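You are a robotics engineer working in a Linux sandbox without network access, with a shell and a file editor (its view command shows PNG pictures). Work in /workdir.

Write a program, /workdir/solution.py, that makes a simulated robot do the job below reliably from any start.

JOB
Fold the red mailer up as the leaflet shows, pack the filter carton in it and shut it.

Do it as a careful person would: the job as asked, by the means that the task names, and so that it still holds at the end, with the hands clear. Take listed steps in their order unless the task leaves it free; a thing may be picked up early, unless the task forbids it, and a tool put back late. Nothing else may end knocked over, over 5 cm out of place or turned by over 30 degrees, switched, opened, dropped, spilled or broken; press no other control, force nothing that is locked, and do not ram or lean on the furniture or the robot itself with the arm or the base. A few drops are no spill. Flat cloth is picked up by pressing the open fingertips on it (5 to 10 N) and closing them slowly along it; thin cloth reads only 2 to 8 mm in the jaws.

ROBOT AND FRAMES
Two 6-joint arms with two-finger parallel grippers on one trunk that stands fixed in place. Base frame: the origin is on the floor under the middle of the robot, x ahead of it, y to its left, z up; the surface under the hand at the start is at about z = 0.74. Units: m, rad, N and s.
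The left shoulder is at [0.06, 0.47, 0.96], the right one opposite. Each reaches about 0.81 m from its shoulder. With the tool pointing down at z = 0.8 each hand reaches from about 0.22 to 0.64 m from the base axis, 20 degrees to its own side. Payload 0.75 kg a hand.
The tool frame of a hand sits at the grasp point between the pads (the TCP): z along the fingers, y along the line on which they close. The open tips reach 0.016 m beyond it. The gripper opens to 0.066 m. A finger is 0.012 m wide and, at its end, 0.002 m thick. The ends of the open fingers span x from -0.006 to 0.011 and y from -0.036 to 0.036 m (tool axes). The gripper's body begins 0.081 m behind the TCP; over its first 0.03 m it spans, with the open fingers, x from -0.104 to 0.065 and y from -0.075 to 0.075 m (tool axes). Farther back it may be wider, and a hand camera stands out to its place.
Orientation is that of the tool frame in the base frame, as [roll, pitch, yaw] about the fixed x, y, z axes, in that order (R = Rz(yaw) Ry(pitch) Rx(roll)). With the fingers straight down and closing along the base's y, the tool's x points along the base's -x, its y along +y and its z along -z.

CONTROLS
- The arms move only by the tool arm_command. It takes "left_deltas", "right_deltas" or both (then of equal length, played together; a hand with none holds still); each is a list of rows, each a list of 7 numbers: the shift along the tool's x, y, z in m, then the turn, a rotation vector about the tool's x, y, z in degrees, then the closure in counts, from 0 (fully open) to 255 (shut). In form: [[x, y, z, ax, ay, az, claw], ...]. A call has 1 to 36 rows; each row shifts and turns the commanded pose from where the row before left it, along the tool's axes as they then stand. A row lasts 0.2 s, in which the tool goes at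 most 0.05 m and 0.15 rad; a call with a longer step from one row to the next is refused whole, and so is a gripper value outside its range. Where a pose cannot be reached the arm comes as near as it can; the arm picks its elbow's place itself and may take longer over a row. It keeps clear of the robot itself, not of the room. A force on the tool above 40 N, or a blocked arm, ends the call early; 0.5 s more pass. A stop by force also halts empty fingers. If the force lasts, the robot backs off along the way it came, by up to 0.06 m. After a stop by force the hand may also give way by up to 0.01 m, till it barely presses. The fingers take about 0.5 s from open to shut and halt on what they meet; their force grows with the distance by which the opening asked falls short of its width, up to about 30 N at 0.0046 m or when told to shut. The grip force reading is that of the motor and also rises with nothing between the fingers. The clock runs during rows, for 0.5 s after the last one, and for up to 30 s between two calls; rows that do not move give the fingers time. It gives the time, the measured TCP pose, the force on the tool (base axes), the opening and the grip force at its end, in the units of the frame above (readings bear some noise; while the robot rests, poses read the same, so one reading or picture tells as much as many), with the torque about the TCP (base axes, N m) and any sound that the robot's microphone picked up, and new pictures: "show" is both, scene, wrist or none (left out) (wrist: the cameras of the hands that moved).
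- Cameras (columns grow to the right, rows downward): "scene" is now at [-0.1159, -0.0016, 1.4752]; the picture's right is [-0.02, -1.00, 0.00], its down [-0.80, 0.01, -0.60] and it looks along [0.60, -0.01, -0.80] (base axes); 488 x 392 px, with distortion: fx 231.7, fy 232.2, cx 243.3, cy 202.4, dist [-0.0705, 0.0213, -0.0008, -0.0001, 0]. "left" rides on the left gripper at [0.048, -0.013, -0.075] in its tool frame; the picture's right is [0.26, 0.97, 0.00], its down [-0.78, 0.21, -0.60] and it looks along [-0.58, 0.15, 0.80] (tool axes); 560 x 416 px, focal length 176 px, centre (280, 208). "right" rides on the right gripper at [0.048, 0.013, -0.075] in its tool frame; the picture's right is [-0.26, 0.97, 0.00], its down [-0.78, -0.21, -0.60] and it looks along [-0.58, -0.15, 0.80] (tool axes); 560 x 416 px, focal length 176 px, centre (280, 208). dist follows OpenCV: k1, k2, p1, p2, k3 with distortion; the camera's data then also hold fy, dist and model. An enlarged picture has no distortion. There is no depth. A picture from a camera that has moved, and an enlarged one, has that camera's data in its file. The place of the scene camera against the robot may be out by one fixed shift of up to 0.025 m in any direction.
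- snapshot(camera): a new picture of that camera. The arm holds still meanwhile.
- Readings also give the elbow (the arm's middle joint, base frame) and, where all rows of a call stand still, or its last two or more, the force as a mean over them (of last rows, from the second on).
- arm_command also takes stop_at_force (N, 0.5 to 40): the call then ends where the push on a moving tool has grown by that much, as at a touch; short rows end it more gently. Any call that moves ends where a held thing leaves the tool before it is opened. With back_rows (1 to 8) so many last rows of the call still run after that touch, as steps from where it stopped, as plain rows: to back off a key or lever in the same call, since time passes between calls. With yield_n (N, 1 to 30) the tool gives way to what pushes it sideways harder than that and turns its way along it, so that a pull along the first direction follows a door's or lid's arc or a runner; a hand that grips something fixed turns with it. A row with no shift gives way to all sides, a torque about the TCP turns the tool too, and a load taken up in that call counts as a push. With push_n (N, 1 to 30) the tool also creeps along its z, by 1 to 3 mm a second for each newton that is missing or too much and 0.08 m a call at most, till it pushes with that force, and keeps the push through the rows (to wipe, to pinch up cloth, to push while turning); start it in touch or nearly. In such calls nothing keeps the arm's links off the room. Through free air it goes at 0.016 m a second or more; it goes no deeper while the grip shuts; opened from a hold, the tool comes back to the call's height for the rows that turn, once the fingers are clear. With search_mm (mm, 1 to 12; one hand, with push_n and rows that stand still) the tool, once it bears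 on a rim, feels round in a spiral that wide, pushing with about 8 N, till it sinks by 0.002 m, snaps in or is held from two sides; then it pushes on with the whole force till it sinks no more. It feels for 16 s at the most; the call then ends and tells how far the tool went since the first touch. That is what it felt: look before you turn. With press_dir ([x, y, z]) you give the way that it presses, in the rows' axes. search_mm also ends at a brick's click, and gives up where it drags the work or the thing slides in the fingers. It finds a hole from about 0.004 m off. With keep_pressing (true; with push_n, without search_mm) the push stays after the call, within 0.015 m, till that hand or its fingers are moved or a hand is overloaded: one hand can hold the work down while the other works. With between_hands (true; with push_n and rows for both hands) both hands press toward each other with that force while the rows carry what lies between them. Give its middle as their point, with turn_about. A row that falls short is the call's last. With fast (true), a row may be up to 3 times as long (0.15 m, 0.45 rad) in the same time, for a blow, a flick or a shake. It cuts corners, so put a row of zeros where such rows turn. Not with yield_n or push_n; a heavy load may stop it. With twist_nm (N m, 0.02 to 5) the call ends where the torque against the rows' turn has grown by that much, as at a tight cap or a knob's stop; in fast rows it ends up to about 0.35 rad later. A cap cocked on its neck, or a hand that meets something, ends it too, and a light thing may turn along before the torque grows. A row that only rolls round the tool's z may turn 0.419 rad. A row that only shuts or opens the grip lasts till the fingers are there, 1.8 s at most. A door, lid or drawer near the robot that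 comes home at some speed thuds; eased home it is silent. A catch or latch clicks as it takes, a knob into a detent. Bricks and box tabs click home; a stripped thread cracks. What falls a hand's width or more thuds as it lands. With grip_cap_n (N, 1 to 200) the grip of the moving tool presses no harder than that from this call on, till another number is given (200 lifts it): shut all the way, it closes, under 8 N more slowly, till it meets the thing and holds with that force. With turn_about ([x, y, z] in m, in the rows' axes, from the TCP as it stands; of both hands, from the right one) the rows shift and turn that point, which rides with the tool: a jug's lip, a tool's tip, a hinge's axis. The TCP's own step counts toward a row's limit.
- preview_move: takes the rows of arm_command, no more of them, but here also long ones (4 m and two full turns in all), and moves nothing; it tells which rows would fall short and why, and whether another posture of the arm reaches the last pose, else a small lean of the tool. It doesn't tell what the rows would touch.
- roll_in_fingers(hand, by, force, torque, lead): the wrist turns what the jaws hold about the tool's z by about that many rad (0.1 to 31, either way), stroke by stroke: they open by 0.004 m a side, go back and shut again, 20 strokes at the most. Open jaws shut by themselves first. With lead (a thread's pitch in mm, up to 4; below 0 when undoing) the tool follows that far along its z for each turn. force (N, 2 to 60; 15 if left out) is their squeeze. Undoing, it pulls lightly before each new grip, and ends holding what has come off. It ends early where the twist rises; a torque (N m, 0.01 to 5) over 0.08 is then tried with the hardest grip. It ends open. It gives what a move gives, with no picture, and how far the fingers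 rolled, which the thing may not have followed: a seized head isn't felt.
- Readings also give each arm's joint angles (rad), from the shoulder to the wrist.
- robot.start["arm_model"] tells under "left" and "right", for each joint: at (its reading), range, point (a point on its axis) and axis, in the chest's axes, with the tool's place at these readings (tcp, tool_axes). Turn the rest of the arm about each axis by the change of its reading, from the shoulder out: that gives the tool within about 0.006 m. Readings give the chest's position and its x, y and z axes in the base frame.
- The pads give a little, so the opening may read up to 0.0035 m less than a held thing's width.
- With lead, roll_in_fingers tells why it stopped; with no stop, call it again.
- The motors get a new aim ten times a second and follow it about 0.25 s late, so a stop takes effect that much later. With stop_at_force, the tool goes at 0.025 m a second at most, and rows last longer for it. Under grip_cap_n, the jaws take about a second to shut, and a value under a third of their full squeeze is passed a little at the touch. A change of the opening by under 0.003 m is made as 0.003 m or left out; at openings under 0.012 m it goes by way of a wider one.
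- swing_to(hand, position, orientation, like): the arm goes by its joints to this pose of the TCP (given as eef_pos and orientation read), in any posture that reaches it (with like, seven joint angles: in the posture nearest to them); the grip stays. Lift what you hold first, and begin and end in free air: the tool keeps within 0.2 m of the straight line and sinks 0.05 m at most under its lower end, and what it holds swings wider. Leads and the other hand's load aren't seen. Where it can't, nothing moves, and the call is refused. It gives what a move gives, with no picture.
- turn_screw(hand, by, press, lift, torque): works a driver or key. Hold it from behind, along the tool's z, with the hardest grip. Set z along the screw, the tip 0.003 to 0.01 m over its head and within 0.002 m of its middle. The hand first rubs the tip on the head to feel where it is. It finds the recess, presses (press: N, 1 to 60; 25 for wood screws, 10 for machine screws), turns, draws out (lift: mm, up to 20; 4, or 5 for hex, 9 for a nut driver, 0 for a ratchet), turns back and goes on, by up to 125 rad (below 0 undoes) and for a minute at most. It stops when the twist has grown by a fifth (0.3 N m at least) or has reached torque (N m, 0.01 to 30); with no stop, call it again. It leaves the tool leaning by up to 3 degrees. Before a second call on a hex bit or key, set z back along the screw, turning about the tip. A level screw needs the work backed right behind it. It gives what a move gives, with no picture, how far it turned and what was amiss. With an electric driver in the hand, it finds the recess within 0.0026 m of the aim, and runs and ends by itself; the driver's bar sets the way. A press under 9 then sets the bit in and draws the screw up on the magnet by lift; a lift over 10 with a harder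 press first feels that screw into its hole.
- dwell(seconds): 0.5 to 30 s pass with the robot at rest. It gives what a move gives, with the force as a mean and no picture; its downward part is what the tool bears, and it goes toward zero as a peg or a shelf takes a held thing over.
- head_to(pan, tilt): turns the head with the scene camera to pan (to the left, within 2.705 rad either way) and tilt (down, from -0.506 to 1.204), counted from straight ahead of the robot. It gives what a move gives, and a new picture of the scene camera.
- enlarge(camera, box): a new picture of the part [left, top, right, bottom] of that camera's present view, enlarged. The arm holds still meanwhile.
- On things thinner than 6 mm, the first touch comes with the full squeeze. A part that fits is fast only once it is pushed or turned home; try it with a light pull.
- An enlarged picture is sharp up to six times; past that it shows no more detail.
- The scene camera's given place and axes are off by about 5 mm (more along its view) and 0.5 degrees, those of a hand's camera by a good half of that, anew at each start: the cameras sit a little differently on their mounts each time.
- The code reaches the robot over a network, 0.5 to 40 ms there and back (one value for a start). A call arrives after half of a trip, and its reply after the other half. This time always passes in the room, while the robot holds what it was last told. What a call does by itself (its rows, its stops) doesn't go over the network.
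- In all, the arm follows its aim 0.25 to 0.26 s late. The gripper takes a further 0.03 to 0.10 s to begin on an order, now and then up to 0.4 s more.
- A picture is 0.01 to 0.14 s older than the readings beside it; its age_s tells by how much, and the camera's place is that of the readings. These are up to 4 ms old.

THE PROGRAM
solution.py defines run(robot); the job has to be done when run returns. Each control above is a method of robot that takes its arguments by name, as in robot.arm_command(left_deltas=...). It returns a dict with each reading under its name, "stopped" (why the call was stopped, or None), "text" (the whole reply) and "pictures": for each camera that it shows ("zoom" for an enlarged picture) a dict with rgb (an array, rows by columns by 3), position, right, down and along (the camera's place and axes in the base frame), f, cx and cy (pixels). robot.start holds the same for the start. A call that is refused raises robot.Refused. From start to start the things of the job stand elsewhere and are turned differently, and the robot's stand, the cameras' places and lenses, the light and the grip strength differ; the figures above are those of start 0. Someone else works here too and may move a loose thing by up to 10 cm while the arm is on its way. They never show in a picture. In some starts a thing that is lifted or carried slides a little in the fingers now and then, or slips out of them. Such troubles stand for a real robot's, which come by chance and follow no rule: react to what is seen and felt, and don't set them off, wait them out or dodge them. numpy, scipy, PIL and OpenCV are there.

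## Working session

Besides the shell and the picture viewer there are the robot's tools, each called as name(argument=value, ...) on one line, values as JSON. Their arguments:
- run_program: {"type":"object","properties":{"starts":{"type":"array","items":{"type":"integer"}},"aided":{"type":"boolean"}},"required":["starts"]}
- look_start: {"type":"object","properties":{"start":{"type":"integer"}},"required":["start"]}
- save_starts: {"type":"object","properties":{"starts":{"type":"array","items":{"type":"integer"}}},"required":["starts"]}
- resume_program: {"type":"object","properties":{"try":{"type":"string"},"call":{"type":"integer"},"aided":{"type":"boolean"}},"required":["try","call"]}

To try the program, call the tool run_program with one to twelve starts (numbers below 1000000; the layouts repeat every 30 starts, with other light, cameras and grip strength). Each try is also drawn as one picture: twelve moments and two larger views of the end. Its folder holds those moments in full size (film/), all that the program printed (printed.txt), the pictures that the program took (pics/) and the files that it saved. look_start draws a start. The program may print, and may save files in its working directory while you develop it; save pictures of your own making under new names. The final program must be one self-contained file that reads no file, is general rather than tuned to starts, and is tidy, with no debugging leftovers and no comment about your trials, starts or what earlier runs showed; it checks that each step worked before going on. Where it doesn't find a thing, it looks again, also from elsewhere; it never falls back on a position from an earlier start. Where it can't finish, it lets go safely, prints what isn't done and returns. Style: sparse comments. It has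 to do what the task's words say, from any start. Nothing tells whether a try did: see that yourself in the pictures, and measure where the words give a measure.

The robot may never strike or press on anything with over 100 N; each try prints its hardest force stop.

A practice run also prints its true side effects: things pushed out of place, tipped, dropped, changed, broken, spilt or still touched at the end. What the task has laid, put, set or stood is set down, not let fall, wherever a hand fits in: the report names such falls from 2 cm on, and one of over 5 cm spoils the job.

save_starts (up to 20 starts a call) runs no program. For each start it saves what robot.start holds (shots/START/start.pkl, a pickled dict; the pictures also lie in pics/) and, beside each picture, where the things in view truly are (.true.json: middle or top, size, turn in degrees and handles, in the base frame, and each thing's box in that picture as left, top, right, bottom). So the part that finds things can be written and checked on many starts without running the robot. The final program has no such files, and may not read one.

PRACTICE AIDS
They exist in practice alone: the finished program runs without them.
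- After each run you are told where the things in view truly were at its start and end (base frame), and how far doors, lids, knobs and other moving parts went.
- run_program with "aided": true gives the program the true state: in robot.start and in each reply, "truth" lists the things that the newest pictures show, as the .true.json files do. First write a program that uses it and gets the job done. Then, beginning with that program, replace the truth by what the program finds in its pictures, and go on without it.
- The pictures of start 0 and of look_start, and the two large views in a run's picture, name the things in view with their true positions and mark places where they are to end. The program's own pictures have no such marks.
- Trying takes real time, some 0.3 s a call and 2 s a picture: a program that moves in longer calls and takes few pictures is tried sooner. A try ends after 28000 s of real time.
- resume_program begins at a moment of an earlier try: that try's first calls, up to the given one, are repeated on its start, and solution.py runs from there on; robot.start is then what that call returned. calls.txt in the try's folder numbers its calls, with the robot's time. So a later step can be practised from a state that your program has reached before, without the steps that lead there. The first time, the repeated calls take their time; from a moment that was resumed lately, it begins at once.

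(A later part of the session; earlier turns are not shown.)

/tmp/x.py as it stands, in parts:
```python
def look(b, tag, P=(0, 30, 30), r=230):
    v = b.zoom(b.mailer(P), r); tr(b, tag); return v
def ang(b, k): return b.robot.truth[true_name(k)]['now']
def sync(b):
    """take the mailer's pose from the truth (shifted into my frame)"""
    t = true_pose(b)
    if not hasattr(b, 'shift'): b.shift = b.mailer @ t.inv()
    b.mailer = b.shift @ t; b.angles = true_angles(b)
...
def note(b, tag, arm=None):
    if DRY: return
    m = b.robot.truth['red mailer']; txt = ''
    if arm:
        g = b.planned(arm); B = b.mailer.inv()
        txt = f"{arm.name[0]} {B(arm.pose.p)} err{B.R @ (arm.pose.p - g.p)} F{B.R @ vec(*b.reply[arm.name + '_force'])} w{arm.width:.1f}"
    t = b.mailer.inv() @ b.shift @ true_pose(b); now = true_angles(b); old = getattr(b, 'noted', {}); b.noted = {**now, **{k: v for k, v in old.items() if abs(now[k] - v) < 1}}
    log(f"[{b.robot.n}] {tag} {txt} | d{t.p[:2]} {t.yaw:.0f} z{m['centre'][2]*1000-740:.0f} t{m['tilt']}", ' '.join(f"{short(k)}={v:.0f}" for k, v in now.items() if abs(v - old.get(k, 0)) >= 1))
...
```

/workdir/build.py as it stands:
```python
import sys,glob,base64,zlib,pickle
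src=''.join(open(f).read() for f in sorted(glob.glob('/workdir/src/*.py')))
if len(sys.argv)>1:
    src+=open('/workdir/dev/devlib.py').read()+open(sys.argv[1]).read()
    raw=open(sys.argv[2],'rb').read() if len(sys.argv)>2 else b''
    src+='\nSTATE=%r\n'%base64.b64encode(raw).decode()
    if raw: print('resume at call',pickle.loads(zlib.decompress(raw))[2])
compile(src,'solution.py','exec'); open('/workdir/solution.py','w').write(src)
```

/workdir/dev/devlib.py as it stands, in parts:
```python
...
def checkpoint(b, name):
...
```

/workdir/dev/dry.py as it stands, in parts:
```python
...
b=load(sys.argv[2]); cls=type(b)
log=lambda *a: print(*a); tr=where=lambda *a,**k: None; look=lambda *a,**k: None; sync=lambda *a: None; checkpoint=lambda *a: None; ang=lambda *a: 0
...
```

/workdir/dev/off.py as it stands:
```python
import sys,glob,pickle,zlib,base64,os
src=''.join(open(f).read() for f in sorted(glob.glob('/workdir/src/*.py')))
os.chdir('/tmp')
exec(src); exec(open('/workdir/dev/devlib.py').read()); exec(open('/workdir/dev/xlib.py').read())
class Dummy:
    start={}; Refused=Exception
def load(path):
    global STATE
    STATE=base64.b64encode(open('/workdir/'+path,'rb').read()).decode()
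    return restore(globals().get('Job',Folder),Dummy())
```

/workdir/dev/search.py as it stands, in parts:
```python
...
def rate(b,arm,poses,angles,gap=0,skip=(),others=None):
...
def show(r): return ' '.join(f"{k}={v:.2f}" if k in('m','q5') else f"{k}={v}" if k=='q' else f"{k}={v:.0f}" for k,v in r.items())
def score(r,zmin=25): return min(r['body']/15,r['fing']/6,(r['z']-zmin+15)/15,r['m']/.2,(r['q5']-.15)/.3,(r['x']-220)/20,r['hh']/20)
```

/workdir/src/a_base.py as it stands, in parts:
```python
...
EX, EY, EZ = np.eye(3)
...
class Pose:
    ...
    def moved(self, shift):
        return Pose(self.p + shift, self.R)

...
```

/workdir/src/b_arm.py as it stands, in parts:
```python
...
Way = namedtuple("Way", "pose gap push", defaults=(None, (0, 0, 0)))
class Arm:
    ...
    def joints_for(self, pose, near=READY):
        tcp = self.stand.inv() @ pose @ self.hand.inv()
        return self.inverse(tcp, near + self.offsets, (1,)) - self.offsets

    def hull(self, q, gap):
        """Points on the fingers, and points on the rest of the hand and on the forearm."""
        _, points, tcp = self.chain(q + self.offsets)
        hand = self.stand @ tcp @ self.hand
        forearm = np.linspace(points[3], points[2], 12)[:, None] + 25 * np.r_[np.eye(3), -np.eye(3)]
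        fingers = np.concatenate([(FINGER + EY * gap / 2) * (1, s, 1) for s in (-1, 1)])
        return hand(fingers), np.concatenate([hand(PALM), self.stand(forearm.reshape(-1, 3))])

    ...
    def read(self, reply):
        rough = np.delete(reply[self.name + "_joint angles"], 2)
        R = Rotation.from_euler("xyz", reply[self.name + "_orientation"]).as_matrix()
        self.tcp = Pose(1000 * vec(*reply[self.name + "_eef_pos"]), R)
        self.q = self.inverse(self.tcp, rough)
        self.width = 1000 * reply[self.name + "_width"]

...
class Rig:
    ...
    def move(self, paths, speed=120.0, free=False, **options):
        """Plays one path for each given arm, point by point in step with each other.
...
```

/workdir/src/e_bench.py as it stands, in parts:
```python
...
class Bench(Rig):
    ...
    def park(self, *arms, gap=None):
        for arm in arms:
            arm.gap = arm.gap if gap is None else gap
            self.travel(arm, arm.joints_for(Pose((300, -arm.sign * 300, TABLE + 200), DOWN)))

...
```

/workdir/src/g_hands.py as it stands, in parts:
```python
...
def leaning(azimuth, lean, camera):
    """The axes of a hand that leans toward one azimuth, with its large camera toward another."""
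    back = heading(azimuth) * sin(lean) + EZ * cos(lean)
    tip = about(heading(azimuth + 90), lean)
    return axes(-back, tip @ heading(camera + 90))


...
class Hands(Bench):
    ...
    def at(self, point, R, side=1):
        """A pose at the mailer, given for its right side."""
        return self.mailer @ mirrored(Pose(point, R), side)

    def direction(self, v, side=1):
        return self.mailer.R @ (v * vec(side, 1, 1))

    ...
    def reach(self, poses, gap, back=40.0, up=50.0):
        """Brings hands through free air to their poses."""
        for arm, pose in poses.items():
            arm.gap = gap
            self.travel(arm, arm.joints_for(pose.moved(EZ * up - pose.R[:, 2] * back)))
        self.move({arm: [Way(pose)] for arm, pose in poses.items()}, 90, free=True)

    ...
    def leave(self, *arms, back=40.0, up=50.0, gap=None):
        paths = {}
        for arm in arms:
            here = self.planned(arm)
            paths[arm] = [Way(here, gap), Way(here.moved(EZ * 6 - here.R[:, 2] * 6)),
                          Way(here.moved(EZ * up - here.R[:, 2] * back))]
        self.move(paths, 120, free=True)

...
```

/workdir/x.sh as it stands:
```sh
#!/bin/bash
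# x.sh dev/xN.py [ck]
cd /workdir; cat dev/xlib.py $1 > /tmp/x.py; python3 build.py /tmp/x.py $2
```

View /workdir/pics/m.png

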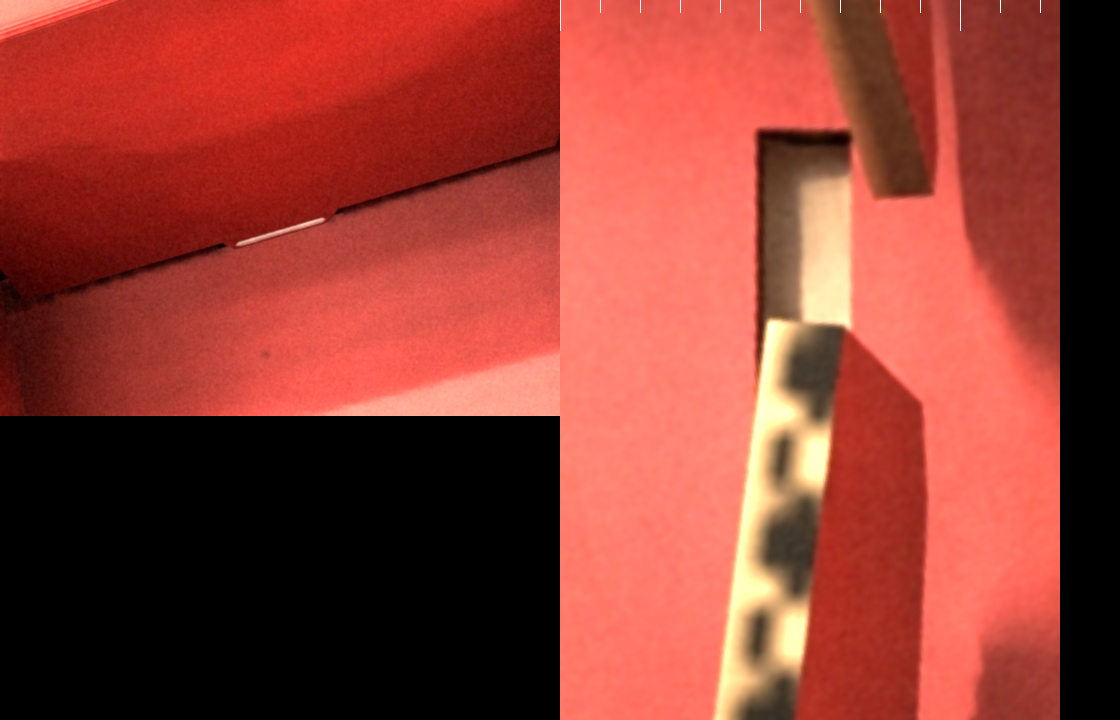

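```bash
cd /workdir && cat > dev/x3.py <<'E'
def experiment(b):
    L, R = b.left, b.right
    Q = leaning(0, 52, -90)
    P = b.at((70, -10, 56), Q, -1)
    b.reach({L: P.moved(EZ * 8)}, 0)
    for f in (0, 4, 8, 12, 16, 20, 26):
        b.move({L: [Way(P, 0, -EZ * f)]}, 20); b.note('press %d' % f, L)
    b.leave(L); b.note('left'); log(ang(b, ('outer', -1)), ang(b, ('top', -1)), ang(b, ('inner', -1)))
    b.park(L); look(b, 'done', r=150); sync(b); checkpoint(b, 'left')
E
python3 dev/dry.py dev/x3.py runs/040_start19/ck_left.pkl q 2>&1 | cut -c1-200 | tail -22; ./x.sh dev/x3.py runs/040_start19/ck_left.pkl
```

```text
0 0 0
resume at call 256
```

resume_program(try="040_start19", call=256, aided=true)

```text
start 19: the program ran to its end; ended at 617 s after 12 calls; force stops 0; side effects: none; picture: runs/043_start19/film.png
truly, at the start (base frame, m): red mailer middle [0.371, -0.014, 0.741], turned -3.0 degrees; filter carton middle [0.377, -0.326, 0.754], turned 134.0 degrees; red mailer inside top [0.372, -0.01, 0.743], turned -3.0 degrees; red mailer back wall middle [0.375, 0.065, 0.741], turned to -0.0 degrees (shut 90.0, open 0.0); red mailer lid middle [0.379, 0.141, 0.741], turned to -0.0 degrees (shut 90.0, open 0.0); red mailer left back ear middle [0.268, 0.068, 0.741], turned to 0.0 degrees (shut 90.0, open 0.0); red mailer left lid wing middle [0.283, 0.146, 0.741], turned to 0.0 degrees (shut 90.0, open 0.0); red mailer left outer wall middle [0.257, -0.008, 0.741], turned to -0.0 degrees (shut 90.0, open 0.0); red mailer right back ear middle [0.482, 0.058, 0.741], turned to 0.0 degrees (shut 90.0, open 0.0); red mailer right lid wing middle [0.475, 0.137, 0.741], turned to 0.0 degrees (shut 90.0, open 0.0); red mailer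 tuck flap middle [0.383, 0.213, 0.741], turned to -0.0 degrees (shut 90.0, open 0.0); red mailer left wall top middle [0.227, -0.006, 0.741], turned to -0.0 degrees (shut 90.0, open 0.0); red mailer right outer wall middle [0.486, -0.019, 0.741], turned to -0.0 degrees (shut 90.0, open 0.0); red mailer front wall middle [0.368, -0.091, 0.741], turned to 0.0 degrees (shut 90.0, open 0.0); red mailer left inner wall middle [0.198, -0.005, 0.741], turned to -0.0 degrees (shut 90.0, open 0.0); red mailer left front ear middle [0.26, -0.085, 0.741], turned to -0.0 degrees (shut 90.0, open 0.0)
truly, at the end (base frame, m): red mailer middle [0.408, -0.013, 0.741], turned -87.0 degrees; filter carton middle [0.377, -0.326, 0.754], turned 134.0 degrees; red mailer inside top [0.412, -0.012, 0.743], turned -87.0 degrees; hair towel middle [0.376, 0.426, 0.763], its own corners [[0.356, 0.417, 0.745], [0.482, 0.329, 0.748], [0.467, 0.51, 0.745], [0.265, 0.562, 0.745]], 33% lying open; red mailer right inner wall middle [0.418, -0.185, 0.747], turned to 12.4 degrees (shut 90.0, open 0.0); red mailer right wall top middle [0.416, -0.157, 0.742], turned to 0.2 degrees (shut 90.0, open 0.0); red mailer right lid wing middle [0.476, -0.105, 0.845], turned to 0.4 degrees (shut 90.0, open 0.0); red mailer right front ear middle [0.382, -0.101, 0.768], turned to 86.4 degrees (shut 90.0, open 0.0); red mailer right outer wall middle [0.415, -0.127, 0.742], turned to 0.1 degrees (shut 90.0, open 0.0); red mailer left lid wing middle [0.463, 0.087, 0.845], turned to 4.4 degrees (shut 90.0, open 0.0); red mailer left wall top middle [0.403, 0.073, 0.796], turned to 70.3 degrees (shut 90.0, open 0.0); red mailer right back ear middle [0.445, -0.097, 0.769], turned to 86.8 degrees (shut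 90.0, open 0.0); red mailer left front ear middle [0.372, 0.071, 0.768], turned to 89.4 degrees (shut 90.0, open 0.0); red mailer left outer wall middle [0.402, 0.076, 0.768], turned to 89.6 degrees (shut 90.0, open 0.0); red mailer left inner wall middle [0.403, 0.068, 0.771], turned to 107.2 degrees (shut 90.0, open 0.0); red mailer left back ear middle [0.435, 0.074, 0.769], turned to 89.4 degrees (shut 90.0, open 0.0)
truly, parts that move: red mailer back wall turns from 90 (shut) to 0 (open) degrees: -0 at the start, -0 to 83.1 on the way, 83.1 at the end; red mailer lid turns from 90 (shut) to 0 (open) degrees: -0 at the start, -0 to 1 on the way, 1 at the end; red mailer left back ear turns from 90 (shut) to 0 (open) degrees: 0 at the start, 0 to 89.4 on the way, 89.4 at the end; red mailer left lid wing turns from 90 (shut) to 0 (open) degrees: 0 at the start, 0 to 4.4 on the way, 4.4 at the end; red mailer left outer wall turns from 90 (shut) to 0 (open) degrees: -0 at the start, -0 to 89.7 on the way, 89.6 at the end; red mailer right back ear turns from 90 (shut) to 0 (open) degrees: 0 at the start, 0 to 86.8 on the way, 86.8 at the end; red mailer right lid wing turns from 90 (shut) to 0 (open) degrees: 0 at the start, 0 to 0.4 on the way, 0.4 at the end; red mailer tuck flap turns from 90 (shut) to 0 (open) degrees: -0 at the start, -0 to 14.6 on the way, 14.6 at the end
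```

```bash
cd /workdir && D=$(ls -d runs/* | tail -1); cat $D/log.txt | tail -24 | cut -c1-330
```

```text
[259] press 0 l [-68.4 -12.   57. ] err[ 1.6 -2.   1. ] F[-1.5 -3.3  2.7] w0.0 | d[0. 0.] -0 z1 t0 
[260] press 4 l [-68.3 -11.7  56. ] err[ 1.7 -1.7 -0. ] F[-1.3 -0.5  3.5] w0.0 | d[0. 0.] -0 z1 t0 
[261] press 8 l [-68.3 -11.5  55.8] err[ 1.7 -1.5 -0.2] F[1.5 1.  7.3] w0.0 | d[0. 0.] -0 z1 t0 
[262] press 12 l [-68.7 -11.4  55.6] err[ 1.3 -1.4 -0.4] F[ 0.6  0.7 13.8] w0.0 | d[0. 0.] -0 z2 t0 
[263] press 16 l [-68.7 -11.4  55.5] err[ 1.3 -1.4 -0.5] F[ 2.6  1.1 15.1] w0.0 | d[0. 0.] -0 z2 t0 
[264] press 20 l [-69.5 -11.7  55.5] err[ 0.5 -1.7 -0.5] F[ 2.   1.5 18.8] w0.0 | d[0. 0.] -0 z3 t1 
[265] press 26 l [-70.6 -11.7  55.3] err[-0.6 -1.7 -0.7] F[ 0.9  2.  27.3] w0.0 | d[0. 0.] -0 z4 t2 
[266] left  | d[-3.   0.2] -0 z1 t0 
89.6 70.3 107.2
[268] done | box [408. -13. 741.] -87.0 0  front=86? back=83? tuck=15? Lfear=89 Lbear=89 Louter=90 Ltop=70 Linner=107 Lwing=4 Rfear=86 Rbear=87 Rinner=12
== checkpoint left at call 268, t=616.6
done: calls 268 real 33
```

```bash
cd /workdir && cat > dev/x3.py <<'E'
def experiment(b):
    L, R = b.left, b.right
    def det(): log('     ', ang(b, ('outer', -1)), ang(b, ('top', -1)), ang(b, ('inner', -1)))
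    P = b.at((70, -10, 56), leaning(0, 52, -90), -1)
    Q = lambda x: b.at((x, -16, 16), leaning(0, 44, -90))
    b.reach({L: P.moved(EZ * 8)}, 0)
    b.move({L: [Way(P, 0, -EZ * 8)]}, 20); b.note('press', L)
    b.reach({R: Q(-66)}, 0, back=60, up=10)
    for x, f in ((-78, 0), (-79, 3), (-80, 6), (-80, 9)):
        b.move({R: [Way(Q(x), 0, b.direction(-EX * f))], L: [Way(P, 0, -EZ * 8 + b.direction(EX * f * 0.7))]}, 20); b.note('push %d' % f, R); det()
    for f in (12, 16, 20, 26):
        b.move({L: [Way(P.moved(-2 * EZ), 0, -EZ * f + b.direction(EX * 6))]}, 20); b.note('press %d' % f, L); det()
    b.move({R: [Way(Q(-66))], L: [Way(P, 0, -EZ * 12)]}, 30); b.note('right off', L); det()
    b.leave(L); b.leave(R, back=70, up=10); b.note('left'); det()
    b.park(L, R); look(b, 'done', r=150); sync(b); checkpoint(b, 'left')
E
python3 dev/dry.py dev/x3.py runs/040_start19/ck_left.pkl 2>&1 | cut -c1-200 | grep hh | sed -n '4,8p'; ./x.sh dev/x3.py runs/040_start19/ck_left.pkl
```

```text
reach/travel           n=18 hh=45 | r m=0.04!! dq=0.13 z=87 x=999 body=16lid fing=35front q=[1.  0.6 3. ]
experiment/reach       n=4 hh=17 | r m=0.03!! dq=0.05 z=34 x=370 body=8front fing=11front q=[1.1 0.6 3. ]
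<module>/experiment    n=3 hh=6 | r m=-0.02!! dq=0.02 z=34 x=369 body=8front fing=-0Linner q=[1.  0.6 3.1] | l m=0.46 dq=0.00 z=57 x=366 body=8Lwing fing=0Ltop q=[1.6 0.6 2.4]
<module>/experiment    n=1 hh=5 | r m=-0.03!! dq=0.00 z=34 x=369 body=8front fing=-1Linner q=[1.  0.6 3.1] | l m=0.46 dq=0.00 z=57 x=366 body=8Lwing fing=0Ltop q=[1.6 0.6 2.4]
<module>/experiment    n=1 hh=4 | r m=-0.03!! dq=0.00 z=34 x=369 body=8front fing=-1Linner q=[1.  0.6 3.1] | l m=0.46 dq=0.00 z=57 x=366 body=8Lwing fing=0Ltop q=[1.6 0.6 2.4]
resume at call 256
```

```bash
cd /workdir && cat > /tmp/s1.py <<'E'
exec(open('/workdir/dev/search.py').read())
b=load('runs/040_start19/ck_left.pkl'); L,R=b.left,b.right
A=dict(b.angles)
res=[]
for yl in (-10,-25,5):
  P=b.at((70,yl,56),leaning(0,52,-90),-1); oth=np.concatenate(L.hull(L.joints_for(P),0))
  print(yl,show(rate(b,L,[P],A,0,skip=[('top',-1),('inner',-1),('outer',-1),('front ear',-1),('back ear',-1)])))
  for az in (0,-15,-30):
    for lean in (28,35,42,50):
      for cam in (-90,-60,-120,-150,180,0):
        for y,z in ((-25,18),(0,18),(20,18),(-25,28),(0,28),(20,28)):
          Q=b.at((-79,y,z),leaning(az,lean,cam))
          r=rate(b,R,[Q],A,0,skip=[('outer',-1),('top',-1),('inner',-1),('back ear',-1),('front ear',-1)],others=oth)
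          res.append((round(score(r),2),yl,az,lean,cam,y,z,show(r)))
res.sort(reverse=True)
for r in res[:10]: print(r)
E
python3 /tmp/s1.py
```

```text
-10 body=8 fing=34 z=57 x=366 m=0.60 q5=0.61 hh=99 q=[1.6 0.6 2.4]
-25 body=23 fing=20 z=57 x=351 m=0.62 q5=0.60 hh=99 q=[1.7 0.6 2.3]
5 body=4 fing=34 z=57 x=381 m=0.58 q5=0.62 hh=99 q=[1.6 0.6 2.4]
(np.float64(0.86), 5, 0, 42, -60, -25, 28, 'body=15 fing=8 z=47 x=302 m=0.35 q5=0.58 hh=17 q=[0.9 0.6 2.7]')
(np.float64(0.71), 5, 0, 42, -150, -25, 28, 'body=12 fing=8 z=44 x=364 m=0.35 q5=0.60 hh=14 q=[ 0.9  0.6 -2. ]')
(np.float64(0.65), 5, -15, 28, -150, -25, 28, 'body=26 fing=5 z=71 x=359 m=0.34 q5=0.64 hh=13 q=[ 0.3  0.6 -1.4]')
(np.float64(0.61), 5, 0, 35, -60, -25, 18, 'body=17 fing=5 z=52 x=307 m=0.12 q5=0.63 hh=16 q=[0.7 0.6 2.9]')
(np.float64(0.58), 5, 0, 35, -150, -25, 28, 'body=12 fing=9 z=56 x=366 m=0.33 q5=0.67 hh=12 q=[ 0.6  0.7 -1.7]')
(np.float64(0.58), 5, -15, 28, -90, -25, 28, 'body=22 fing=6 z=76 x=362 m=0.35 q5=0.63 hh=12 q=[ 0.3  0.6 -2.5]')
(np.float64(0.56), 5, 0, 35, -150, -25, 18, 'body=11 fing=4 z=46 x=361 m=0.31 q5=0.66 hh=11 q=[ 0.6  0.7 -1.8]')
(np.float64(0.51), 5, 0, 35, -60, -25, 28, 'body=20 fing=10 z=62 x=366 m=0.10 q5=0.65 hh=16 q=[0.6 0.6 3. ]')
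(np.float64(0.51), 5, 0, 35, -90, -25, 28, 'body=9 fing=9 z=64 x=366 m=0.26 q5=0.65 hh=10 q=[ 0.6  0.7 -2.8]')
(np.float64(0.48), 5, -15, 35, -150, -25, 28, 'body=22 fing=3 z=59 x=358 m=0.38 q5=0.47 hh=16 q=[ 0.5  0.5 -1.7]')
```

```bash
cd /workdir && sed -i 's/P = b.at((70, -10, 56), leaning(0, 52, -90), -1)/P = b.at((72, -2, 56), leaning(-8, 55, -98), -1)/; s/Q = lambda x: b.at((x, -16, 16), leaning(0, 44, -90))/Q = lambda x: b.at((x, -27, 26), leaning(0, 42, -60))/' dev/x3.py && python3 dev/dry.py dev/x3.py runs/040_start19/ck_left.pkl 2>&1 | cut -c1-200 | grep hh | sed -n '1,8p'; ./x.sh dev/x3.py runs/040_start19/ck_left.pkl
```

```text
reach/travel           n=14 hh=339 | l m=0.42 dq=0.14 z=131 x=999 body=78Lwing fing=63Lwing q=[1.6 0.6 2.5]
experiment/reach       n=5 hh=326 | l m=0.41 dq=0.06 z=58 x=357 body=14Lwing fing=6Linner q=[1.9 0.6 2.2]
<module>/experiment    n=2 hh=328 | l m=0.42 dq=0.02 z=50 x=356 body=13Lwing fing=-0Ltop q=[1.9 0.6 2.2]
reach/travel           n=15 hh=51 | r m=0.47 dq=0.13 z=100 x=999 body=24tuck fing=33front q=[1.  0.6 2.6]
experiment/reach       n=4 hh=20 | r m=0.38 dq=0.05 z=45 x=300 body=14front fing=6front q=[1.  0.6 2.6]
<module>/experiment    n=3 hh=15 | r m=0.35 dq=0.02 z=45 x=300 body=14front fing=-1Linner q=[1.  0.6 2.6] | l m=0.42 dq=0.00 z=50 x=356 body=13Lwing fing=-0Ltop q=[1.9 0.6 2.2]
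<module>/experiment    n=1 hh=14 | r m=0.35 dq=0.00 z=45 x=300 body=14front fing=-1Linner q=[1.  0.6 2.6] | l m=0.42 dq=0.00 z=50 x=356 body=13Lwing fing=-0Ltop q=[1.9 0.6 2.2]
<module>/experiment    n=1 hh=14 | r m=0.35 dq=0.00 z=45 x=300 body=14front fing=-1Linner q=[1.  0.6 2.6] | l m=0.42 dq=0.00 z=50 x=356 body=13Lwing fing=-0Ltop q=[1.9 0.6 2.2]
resume at call 256
```

resume_program(try="040_start19", call=256, aided=true)

```text
start 19: the program ran to its end; ended at 635 s after 19 calls; force stops 0; side effects: none; picture: runs/044_start19/film.png
truly, at the start (base frame, m): red mailer middle [0.371, -0.014, 0.741], turned -3.0 degrees; filter carton middle [0.377, -0.326, 0.754], turned 134.0 degrees; red mailer inside top [0.372, -0.01, 0.743], turned -3.0 degrees; red mailer back wall middle [0.375, 0.065, 0.741], turned to -0.0 degrees (shut 90.0, open 0.0); red mailer lid middle [0.379, 0.141, 0.741], turned to -0.0 degrees (shut 90.0, open 0.0); red mailer left back ear middle [0.268, 0.068, 0.741], turned to 0.0 degrees (shut 90.0, open 0.0); red mailer left lid wing middle [0.283, 0.146, 0.741], turned to 0.0 degrees (shut 90.0, open 0.0); red mailer left outer wall middle [0.257, -0.008, 0.741], turned to -0.0 degrees (shut 90.0, open 0.0); red mailer right back ear middle [0.482, 0.058, 0.741], turned to 0.0 degrees (shut 90.0, open 0.0); red mailer right lid wing middle [0.475, 0.137, 0.741], turned to 0.0 degrees (shut 90.0, open 0.0); red mailer tuck flap middle [0.383, 0.213, 0.741], turned to -0.0 degrees (shut 90.0, open 0.0); red mailer left wall top middle [0.227, -0.006, 0.741], turned to -0.0 degrees (shut 90.0, open 0.0); red mailer right outer wall middle [0.486, -0.019, 0.741], turned to -0.0 degrees (shut 90.0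, open 0.0); red mailer front wall middle [0.368, -0.091, 0.741], turned to 0.0 degrees (shut 90.0, open 0.0); red mailer left inner wall middle [0.198, -0.005, 0.741], turned to -0.0 degrees (shut 90.0, open 0.0); red mailer left front ear middle [0.26, -0.085, 0.741], turned to -0.0 degrees (shut 90.0, open 0.0)
truly, at the end (base frame, m): red mailer middle [0.388, -0.009, 0.741], turned -100.0 degrees; filter carton middle [0.377, -0.326, 0.754], turned 134.0 degrees; red mailer inside top [0.392, -0.01, 0.743], turned -100.0 degrees; hair towel middle [0.376, 0.426, 0.763], its own corners [[0.356, 0.417, 0.745], [0.482, 0.329, 0.748], [0.467, 0.51, 0.745], [0.265, 0.562, 0.745]], 33% lying open; red mailer right inner wall middle [0.358, -0.18, 0.747], turned to 12.4 degrees (shut 90.0, open 0.0); red mailer right lid wing middle [0.435, -0.115, 0.844], turned to 0.4 degrees (shut 90.0, open 0.0); red mailer right wall top middle [0.362, -0.152, 0.742], turned to 0.2 degrees (shut 90.0, open 0.0); red mailer right front ear middle [0.342, -0.089, 0.768], turned to 86.4 degrees (shut 90.0, open 0.0); red mailer right outer wall middle [0.368, -0.123, 0.742], turned to 0.1 degrees (shut 90.0, open 0.0); red mailer right back ear middle [0.405, -0.1, 0.769], turned to 86.7 degrees (shut 90.0, open 0.0); red mailer left wall top middle [0.402, 0.075, 0.796], turned to 70.2 degrees (shut 90.0, open 0.0); red mailer left front ear middle [0.372, 0.08, 0.768], turned to 89.4 degrees (shut 90.0, open 0.0); red mailer left lid wing middle [0.467, 0.074, 0.844], turned to 4.3 degrees (shut 90.0, open 0.0); red mailer tuck flap middle [0.455, -0.021, 0.916], turned to 14.6 degrees (shut 90.0, open 0.0); red mailer left outer wall middle [0.403, 0.078, 0.768], turned to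 89.5 degrees (shut 90.0, open 0.0); red mailer left inner wall middle [0.402, 0.07, 0.771], turned to 105.8 degrees (shut 90.0, open 0.0)
truly, parts that move: red mailer back wall turns from 90 (shut) to 0 (open) degrees: -0 at the start, -0 to 83.1 on the way, 82.3 at the end; red mailer lid turns from 90 (shut) to 0 (open) degrees: -0 at the start, -0 to 1 on the way, 0.4 at the end; red mailer left back ear turns from 90 (shut) to 0 (open) degrees: 0 at the start, 0 to 90 on the way, 89.4 at the end; red mailer left lid wing turns from 90 (shut) to 0 (open) degrees: 0 at the start, 0 to 4.4 on the way, 4.3 at the end; red mailer left outer wall turns from 90 (shut) to 0 (open) degrees: -0 at the start, -0 to 90.5 on the way, 89.5 at the end; red mailer right back ear turns from 90 (shut) to 0 (open) degrees: 0 at the start, 0 to 86.8 on the way, 86.7 at the end; red mailer right lid wing turns from 90 (shut) to 0 (open) degrees: 0 at the start, 0 to 0.4 on the way, 0.4 at the end; red mailer tuck flap turns from 90 (shut) to 0 (open) degrees: -0 at the start, -0 to 14.6 on the way, 14.6 at the end
```

```bash
cd /workdir && D=$(ls -d runs/* | tail -1); cat $D/log.txt | tail -30 | cut -c1-330
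```

```text
[259] press l [-71.6  -2.5  57.5] err[ 0.4 -0.5  1.5] F[-2.7 -3.4 11.7] w0.0 | d[0. 0.] -0 z1 t0 Linner=108
[262] push 0 r [-75.7 -25.4  24.9] err[ 2.3  1.6 -1.1] F[ 7.8 -5.4  2.1] w0.0 | d[0. 0.] -0 z1 t0 Lbear=90
      90.4 69.6 107.7
[263] push 3 r [-76.1 -24.9  24.4] err[ 2.9  2.1 -1.6] F[13.7 -5.9  4.7] w0.0 | d[0. 0.] -0 z1 t0 
      90.4 69.7 107.6
[264] push 6 r [-81.6 -28.1  25.9] err[-1.6 -1.1 -0.1] F[ 8.7 -4.7  2.5] w0.0 | d[-3.4 -7.8] -6 z1 t0 Ltop=70
      90.4 69.5 107.4
[265] push 9 r [-89.5 -34.4  29. ] err[-9.5 -7.4  3. ] F[ 7.4 -4.3  2.4] w0.0 | d[ -9.2 -23.5] -16 z1 t0 Ltop=71 Linner=106
      89.6 70.7 105.7
[266] press 12 l [-70.1  -4.2  56. ] err[ 1.9 -2.2  2. ] F[-6.4 -1.7 14.3] w0.0 | d[ -9.2 -23.5] -16 z1 t0 
      90.0 70.1 106.3
[267] press 16 l [-70.2  -3.9  55.9] err[ 1.8 -1.9  1.9] F[-5.3 -0.4 18.1] w0.0 | d[ -9.2 -23.5] -16 z1 t0 
      89.8 70.4 106.0
[268] press 20 l [-70.3  -3.9  55.8] err[ 1.7 -1.9  1.8] F[-6.  -1.  21.2] w0.0 | d[ -9.2 -23.5] -16 z1 t0 
      89.7 70.6 105.9
[269] press 26 l [-70.5  -3.8  55.7] err[ 1.5 -1.8  1.7] F[-2.2  2.3 26.6] w0.0 | d[ -9.2 -23.5] -16 z1 t0 
      89.6 70.8 105.7
[270] right off l [-72.   -4.   56.1] err[-0.  -2.   0.1] F[2.5 2.  1.7] w0.0 | d[ -9.1 -21.6] -15 z2 t1 lid=1
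      89.5 70.7 105.7
[272] left  | d[ -8.1 -20.6] -13 z1 t0 
      89.5 70.2 105.8
[275] done | box [388.  -9. 741.] -100.0 0  front=85? back=82? tuck=15 Lfear=89 Lbear=89? Louter=90 Ltop=70 Linner=106 Lwing=4 Rfear=86 Rbear=87 Rinner=12
== checkpoint left at call 275, t=635.4
done: calls 275 real 101
```

```bash
cd /workdir && cat > dev/x3.py <<'E'
def experiment(b):
    L, R = b.left, b.right
    y=-14
    def det(): log('     ', b.reply['left_gripper_force'], ang(b, ('outer', -1)), ang(b, ('top', -1)), ang(b, ('inner', -1)))
    def home(z, x=85, lean=-4): return b.at((x, y, z), leaning(0, lean, -90), -1)
    b.move({L: [Way(home(19, 83, 0), 0), Way(home(19, 83, 0), 0)]}, 30, grip_cap_n=200); b.note('deep', L); det()
    b.move({L: [Way(home(19, 83, 0), 20), Way(home(19, 83, 0)), Way(home(43))]}, 60, free=True); b.note('up', L); det()
    b.move({L: [Way(home(43), 0)] * 4}, 30); b.note('shallow', L); det()
    b.move({L: [Way(home(43), 0)]}, 30, grip_cap_n=18); b.note('cap', L); det()
    for z, f in ((43, 10), (42, 18), (41, 24), (40, 28), (38, 30), (35, 30)):
        b.move({L: [Way(home(z), 0, -EZ * f)]}, 20); b.note('down %d' % f, L); det()
    b.move({L: [Way(home(38), 0)]}, 20)
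    b.move({L: [Way(home(38), 24), Way(home(38))]}, 30, grip_cap_n=200); b.note('eased', L); det()
    b.leave(L, back=50, up=0); b.park(L); look(b, 'done', r=150); sync(b); checkpoint(b, 'left')
E
./x.sh dev/x3.py runs/038_start19/ck_rolled.pkl
```

```text
resume at call 234
```

resume_program(try="038_start19", call=234, aided=true)

```text
start 19: the program ran to its end; ended at 583 s after 16 calls; force stops 0; side effects: none; picture: runs/045_start19/film.png
truly, at the start (base frame, m): red mailer middle [0.371, -0.014, 0.741], turned -3.0 degrees; filter carton middle [0.377, -0.326, 0.754], turned 134.0 degrees; red mailer inside top [0.372, -0.01, 0.743], turned -3.0 degrees; red mailer back wall middle [0.375, 0.065, 0.741], turned to -0.0 degrees (shut 90.0, open 0.0); red mailer lid middle [0.379, 0.141, 0.741], turned to -0.0 degrees (shut 90.0, open 0.0); red mailer left back ear middle [0.268, 0.068, 0.741], turned to 0.0 degrees (shut 90.0, open 0.0); red mailer left lid wing middle [0.283, 0.146, 0.741], turned to 0.0 degrees (shut 90.0, open 0.0); red mailer left outer wall middle [0.257, -0.008, 0.741], turned to -0.0 degrees (shut 90.0, open 0.0); red mailer right back ear middle [0.482, 0.058, 0.741], turned to 0.0 degrees (shut 90.0, open 0.0); red mailer right lid wing middle [0.475, 0.137, 0.741], turned to 0.0 degrees (shut 90.0, open 0.0); red mailer tuck flap middle [0.383, 0.213, 0.741], turned to -0.0 degrees (shut 90.0, open 0.0); red mailer left wall top middle [0.227, -0.006, 0.741], turned to -0.0 degrees (shut 90.0, open 0.0); red mailer right outer wall middle [0.486, -0.019, 0.741], turned to -0.0 degrees (shut 90.0, open 0.0); red mailer front wall middle [0.368, -0.091, 0.741], turned to 0.0 degrees (shut 90.0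, open 0.0); red mailer left inner wall middle [0.198, -0.005, 0.741], turned to -0.0 degrees (shut 90.0, open 0.0); red mailer left front ear middle [0.26, -0.085, 0.741], turned to -0.0 degrees (shut 90.0, open 0.0)
truly, at the end (base frame, m): red mailer middle [0.409, -0.017, 0.741], turned -86.0 degrees; filter carton middle [0.377, -0.326, 0.754], turned 134.0 degrees; red mailer inside top [0.413, -0.016, 0.743], turned -86.0 degrees; hair towel middle [0.376, 0.426, 0.763], its own corners [[0.356, 0.417, 0.745], [0.482, 0.329, 0.748], [0.467, 0.51, 0.745], [0.265, 0.562, 0.745]], 33% lying open; red mailer right inner wall middle [0.42, -0.189, 0.748], turned to 12.4 degrees (shut 90.0, open 0.0); red mailer right lid wing middle [0.47, -0.109, 0.845], turned to 0.4 degrees (shut 90.0, open 0.0); red mailer right wall top middle [0.418, -0.161, 0.742], turned to 0.2 degrees (shut 90.0, open 0.0); red mailer right front ear middle [0.385, -0.105, 0.767], turned to 86.3 degrees (shut 90.0, open 0.0); red mailer right outer wall middle [0.417, -0.131, 0.742], turned to 0.9 degrees (shut 90.0, open 0.0); red mailer left lid wing middle [0.456, 0.083, 0.845], turned to 4.3 degrees (shut 90.0, open 0.0); red mailer right back ear middle [0.445, -0.101, 0.767], turned to 86.6 degrees (shut 90.0, open 0.0); red mailer left wall top middle [0.404, 0.068, 0.795], turned to 74.8 degrees (shut 90.0, open 0.0); red mailer left front ear middle [0.374, 0.066, 0.767], turned to 89.5 degrees (shut 90.0, open 0.0); red mailer left outer wall middle [0.404, 0.072, 0.768], turned to 89.7 degrees (shut 90.0, open 0.0); red mailer left inner wall middle [0.404, 0.065, 0.771], turned to 104.1 degrees (shut 90.0, open 0.0); red mailer tuck flap middle [0.46, -0.013, 0.916], turned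 to 14.6 degrees (shut 90.0, open 0.0)
truly, parts that move: red mailer back wall turns from 90 (shut) to 0 (open) degrees: -0 at the start, -0 to 88 on the way, 88 at the end; red mailer lid turns from 90 (shut) to 0 (open) degrees: -0 at the start, -0 to 1.1 on the way, 0.4 at the end; red mailer left back ear turns from 90 (shut) to 0 (open) degrees: 0 at the start, 0 to 90 on the way, 89.4 at the end; red mailer left lid wing turns from 90 (shut) to 0 (open) degrees: 0 at the start, 0 to 4.4 on the way, 4.3 at the end; red mailer left outer wall turns from 90 (shut) to 0 (open) degrees: -0 at the start, -0 to 90.5 on the way, 89.7 at the end; red mailer right back ear turns from 90 (shut) to 0 (open) degrees: 0 at the start, 0 to 86.9 on the way, 86.6 at the end; red mailer right lid wing turns from 90 (shut) to 0 (open) degrees: 0 at the start, 0 to 0.4 on the way, 0.4 at the end; red mailer tuck flap turns from 90 (shut) to 0 (open) degrees: -0 at the start, -0 to 14.6 on the way, 14.6 at the end
```

```bash
cd /workdir && D=$(ls -d runs/* | tail -1); cat $D/log.txt | tail -30 | cut -c1-330
```

```text
[235] deep l [-83.4 -16.1  20.6] err[-0.4 -2.1  1.6] F[ 6.4  3.9 -1.2] w8.4 | d[1.2 2.9] -0 z2 t0 Louter=90 Ltop=71 Linner=109
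      17.4 89.9 71.1 109.1
[236] up l [-83.  -13.9  45.7] err[2.  0.1 2.7] F[-1.  -1.5 -1.9] w18.8 | d[-4.7  5.3] -0 z16 t6 Louter=89 Linner=93
      1.0 88.6 71.7 93.4
[237] shallow l [-82.1 -14.8  46.5] err[ 2.9 -0.8  3.5] F[ 1.2 -0.5  0.4] w8.4 | d[0.3 5. ] -0 z18 t5 Louter=90 Ltop=73 Linner=108
      25.1 89.8 72.6 107.6
[238] cap l [-81.5 -14.3  48.9] err[ 3.5 -0.3  5.9] F[-2.1 -1.6 -1.1] w8.4 | d[1.3 5.9] -0 z21 t5 
      17.1 89.8 72.8 107.4
[239] down 10 l [-83.4 -15.7  44.6] err[ 1.6 -1.7  1.6] F[ 4.1  2.6 -0.6] w8.4 | d[-0.8  4. ] -0 z16 t5 
      17.4 89.8 72.8 107.4
   KEY 240 heard click
   SOUND 240 heard: click
[240] down 18 l [-90.2 -21.8  27.4] err[ -5.2  -7.8 -14.6] F[1.8 1.3 2.5] w9.0 | d[-6.1 -2.7] -0 z5 t2 Lbear=90 Ltop=80 Linner=101
      19.1 90.5 79.5 100.9
[241] down 24 l [-92.6 -23.7  21.5] err[ -7.6  -9.7 -19.5] F[2.1 2.  7.4] w9.2 | d[-8.2 -3.6] -0 z1 t0 back=86
      19.4 90.4 80.4 100.0
[242] down 28 l [-92.6 -23.7  21.4] err[ -7.6  -9.7 -18.6] F[ 2.2  2.6 14.9] w9.2 | d[-8.2 -3.6] -0 z1 t0 front=87
      18.9 90.4 80.4 100.0
[243] down 30 l [-92.6 -23.6  21.3] err[ -7.6  -9.6 -16.7] F[ 0.9  2.  16.4] w9.2 | d[-8.2 -3.6] -0 z1 t0 
      19.2 90.4 80.4 100.0
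[244] down 30 l [-92.6 -23.6  21.3] err[ -7.6  -9.6 -13.7] F[-0.4 -0.4 21.2] w9.2 | d[-8.2 -3.6] -0 z1 t0 
      19.4 90.5 80.4 100.0
[246] eased l [-85.  -15.5  39.8] err[-0.  -1.5  1.8] F[ 1.6  0.7 -3.1] w23.5 | d[-1.9  2.1] 1 z1 t0 front=88 back=88 lid=0 Ltop=75 Linner=104
      0.1 89.7 74.8 104.1
[250] done | box [409. -17. 741.] -86.0 0  front=88? back=88? tuck=15 Lfear=90 Lbear=89? Louter=90 Ltop=75 Linner=104 Lwing=4 Rfear=86 Rbear=87 Rinner=12
== checkpoint left at call 250, t=583.1
done: calls 250 real 47
```

```bash
cd /workdir; cat > dev/x3.py <<'E'
def experiment(b):
    L, R = b.left, b.right
    y=-16
    def det(): log('     ', b.reply['left_gripper_force'], ang(b, ('outer', -1)), ang(b, ('top', -1)), ang(b, ('inner', -1)))
    def home(z, x=84, lean=0): return b.at((x, y, z), leaning(0, lean, -90), -1)
    b.move({L: [Way(home(20), 0, -2 * EZ)] * 3}, 30, grip_cap_n=200); b.note('deep', L); det()
    b.move({L: [Way(home(20), 0, -2 * EZ)]}, 30, grip_cap_n=15); b.note('cap', L); det()
    for z, f in ((20, 10), (19, 16), (18, 21), (17, 25), (15, 27), (12, 27)):
        b.move({L: [Way(home(z), 0, -EZ * f)]}, 20); b.note('down %d' % f, L); det()
    b.move({L: [Way(home(15), 0)]}, 20)
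    b.move({L: [Way(home(15), 24), Way(home(15)), Way(home(15))]}, 30, grip_cap_n=200); b.note('eased', L); det()
E
./x.sh dev/x3.py runs/038_start19/ck_rolled.pkl
```

```text
resume at call 234
```

resume_program(try="038_start19", call=234, aided=true)

```text
start 19: the program ran to its end; ended at 570 s after 10 calls; force stops 0; side effects: none; picture: runs/046_start19/film.png
truly, at the start (base frame, m): red mailer middle [0.371, -0.014, 0.741], turned -3.0 degrees; filter carton middle [0.377, -0.326, 0.754], turned 134.0 degrees; red mailer inside top [0.372, -0.01, 0.743], turned -3.0 degrees; red mailer back wall middle [0.375, 0.065, 0.741], turned to -0.0 degrees (shut 90.0, open 0.0); red mailer lid middle [0.379, 0.141, 0.741], turned to -0.0 degrees (shut 90.0, open 0.0); red mailer left back ear middle [0.268, 0.068, 0.741], turned to 0.0 degrees (shut 90.0, open 0.0); red mailer left lid wing middle [0.283, 0.146, 0.741], turned to 0.0 degrees (shut 90.0, open 0.0); red mailer left outer wall middle [0.257, -0.008, 0.741], turned to -0.0 degrees (shut 90.0, open 0.0); red mailer right back ear middle [0.482, 0.058, 0.741], turned to 0.0 degrees (shut 90.0, open 0.0); red mailer right lid wing middle [0.475, 0.137, 0.741], turned to 0.0 degrees (shut 90.0, open 0.0); red mailer tuck flap middle [0.383, 0.213, 0.741], turned to -0.0 degrees (shut 90.0, open 0.0); red mailer left wall top middle [0.227, -0.006, 0.741], turned to -0.0 degrees (shut 90.0, open 0.0); red mailer right outer wall middle [0.486, -0.019, 0.741], turned to -0.0 degrees (shut 90.0, open 0.0); red mailer front wall middle [0.368, -0.091, 0.741], turned to 0.0 degrees (shut 90.0, open 0.0); red mailer left inner wall middle [0.198, -0.005, 0.741], turned to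 -0.0 degrees (shut 90.0, open 0.0); red mailer left front ear middle [0.26, -0.085, 0.741], turned to -0.0 degrees (shut 90.0, open 0.0)
truly, at the end (base frame, m): red mailer middle [0.409, -0.019, 0.741], turned -87.0 degrees; filter carton middle [0.377, -0.326, 0.754], turned 134.0 degrees; red mailer inside top [0.412, -0.019, 0.743], turned -87.0 degrees; red mailer left inner wall middle [0.405, 0.063, 0.77], turned to 102.8 degrees (shut 90.0, open 0.0); red mailer left outer wall middle [0.404, 0.07, 0.768], turned to 89.6 degrees (shut 90.0, open 0.0); red mailer left wall top middle [0.404, 0.066, 0.795], turned to 76.2 degrees (shut 90.0, open 0.0); red mailer left back ear middle [0.437, 0.068, 0.769], turned to 89.4 degrees (shut 90.0, open 0.0); red mailer front wall middle [0.355, -0.021, 0.768], turned to 85.8 degrees (shut 90.0, open 0.0); red mailer left lid wing middle [0.465, 0.08, 0.845], turned to 4.4 degrees (shut 90.0, open 0.0); red mailer back wall middle [0.463, -0.016, 0.768], turned to 83.1 degrees (shut 90.0, open 0.0); red mailer lid middle [0.471, -0.016, 0.844], turned to 0.8 degrees (shut 90.0, open 0.0); red mailer right front ear middle [0.382, -0.106, 0.768], turned to 86.4 degrees (shut 90.0, open 0.0); red mailer right back ear middle [0.445, -0.103, 0.769], turned to 86.7 degrees (shut 90.0, open 0.0); red mailer tuck flap middle [0.473, -0.016, 0.916], turned to 14.6 degrees (shut 90.0, open 0.0); red mailer right outer wall middle [0.414, -0.134, 0.742], turned to 0.7 degrees (shut 90.0, open 0.0); red mailer right lid wing middle [0.476, -0.112, 0.845], turned to 0.4 degrees (shut 90.0, open 0.0)
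truly, parts that move: red mailer back wall turns from 90 (shut) to 0 (open) degrees: -0 at the start, -0 to 83.2 on the way, 83.1 at the end; red mailer lid turns from 90 (shut) to 0 (open) degrees: -0 at the start, -0 to 1.1 on the way, 0.8 at the end; red mailer left back ear turns from 90 (shut) to 0 (open) degrees: 0 at the start, 0 to 89.5 on the way, 89.4 at the end; red mailer left lid wing turns from 90 (shut) to 0 (open) degrees: 0 at the start, 0 to 4.4 on the way, 4.4 at the end; red mailer left outer wall turns from 90 (shut) to 0 (open) degrees: -0 at the start, -0 to 90 on the way, 89.6 at the end; red mailer right back ear turns from 90 (shut) to 0 (open) degrees: 0 at the start, 0 to 86.9 on the way, 86.7 at the end; red mailer right lid wing turns from 90 (shut) to 0 (open) degrees: 0 at the start, 0 to 0.4 on the way, 0.4 at the end; red mailer tuck flap turns from 90 (shut) to 0 (open) degrees: -0 at the start, -0 to 14.6 on the way, 14.6 at the end
```

```bash
cd /workdir && D=$(ls -d runs/* | tail -1); cat $D/log.txt | tail -30 | cut -c1-330
```

```text
[235] deep l [-83.4 -17.9  20.6] err[ 0.6 -1.9  0.6] F[ 6.2  4.  -0.8] w8.4 | d[1.1 1.9] -0 z1 t0 Louter=90 Ltop=68 Linner=112
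      23.5 90.0 68.4 111.6
[236] cap l [-83.6 -18.   20.7] err[ 0.4 -2.   0.7] F[ 5.8  2.5 -0.7] w8.4 | d[1.1 1.9] -0 z1 t0 
      24.0 90.0 68.4 111.6
[237] down 10 l [-84.2 -17.8  20.9] err[-0.2 -1.8  0.9] F[2.  1.  1.3] w8.4 | d[1.1 0.9] -0 z2 t0 
      23.2 90.0 68.4 111.6
[238] down 16 l [-84.3 -17.6  20.5] err[-0.3 -1.6  1.5] F[-1.2 -1.9 17.6] w8.4 | d[0.1 1. ] -0 z2 t0 
      23.4 90.0 68.6 111.4
[239] down 21 l [-84.4 -17.6  20.4] err[-0.4 -1.6  2.4] F[ 2.8  1.1 23.4] w8.4 | d[0.1 1. ] -0 z2 t0 
      23.6 90.0 68.9 111.1
[240] down 25 l [-84.3 -17.5  19.7] err[-0.3 -1.5  2.7] F[ 3.5  1.8 28.2] w8.4 | d[0.1 1. ] -0 z2 t0 Ltop=73 Linner=107
      24.0 90.0 73.4 106.9
[241] down 27 l [-84.4 -17.5  19.5] err[-0.4 -1.5  4.5] F[-0.1 -0.2 26.3] w8.4 | d[0.1 1. ] -0 z2 t1 Ltop=75 Linner=105
      23.8 90.0 75.0 105.3
[242] down 27 l [-84.3 -17.5  19.4] err[-0.3 -1.5  7.4] F[-1.1 -1.5 27.7] w8.4 | d[0.1 1. ] -0 z2 t0 Ltop=76 Linner=104
      23.5 90.0 76.1 104.3
[244] eased l [-85.  -17.   20.7] err[-1.  -1.   5.7] F[-2.5 -1.3 -1.5] w24.4 | d[0.1 2. ] -0 z1 t0 Linner=103
      0.1 89.6 76.2 102.8
done: calls 244 real 26
```

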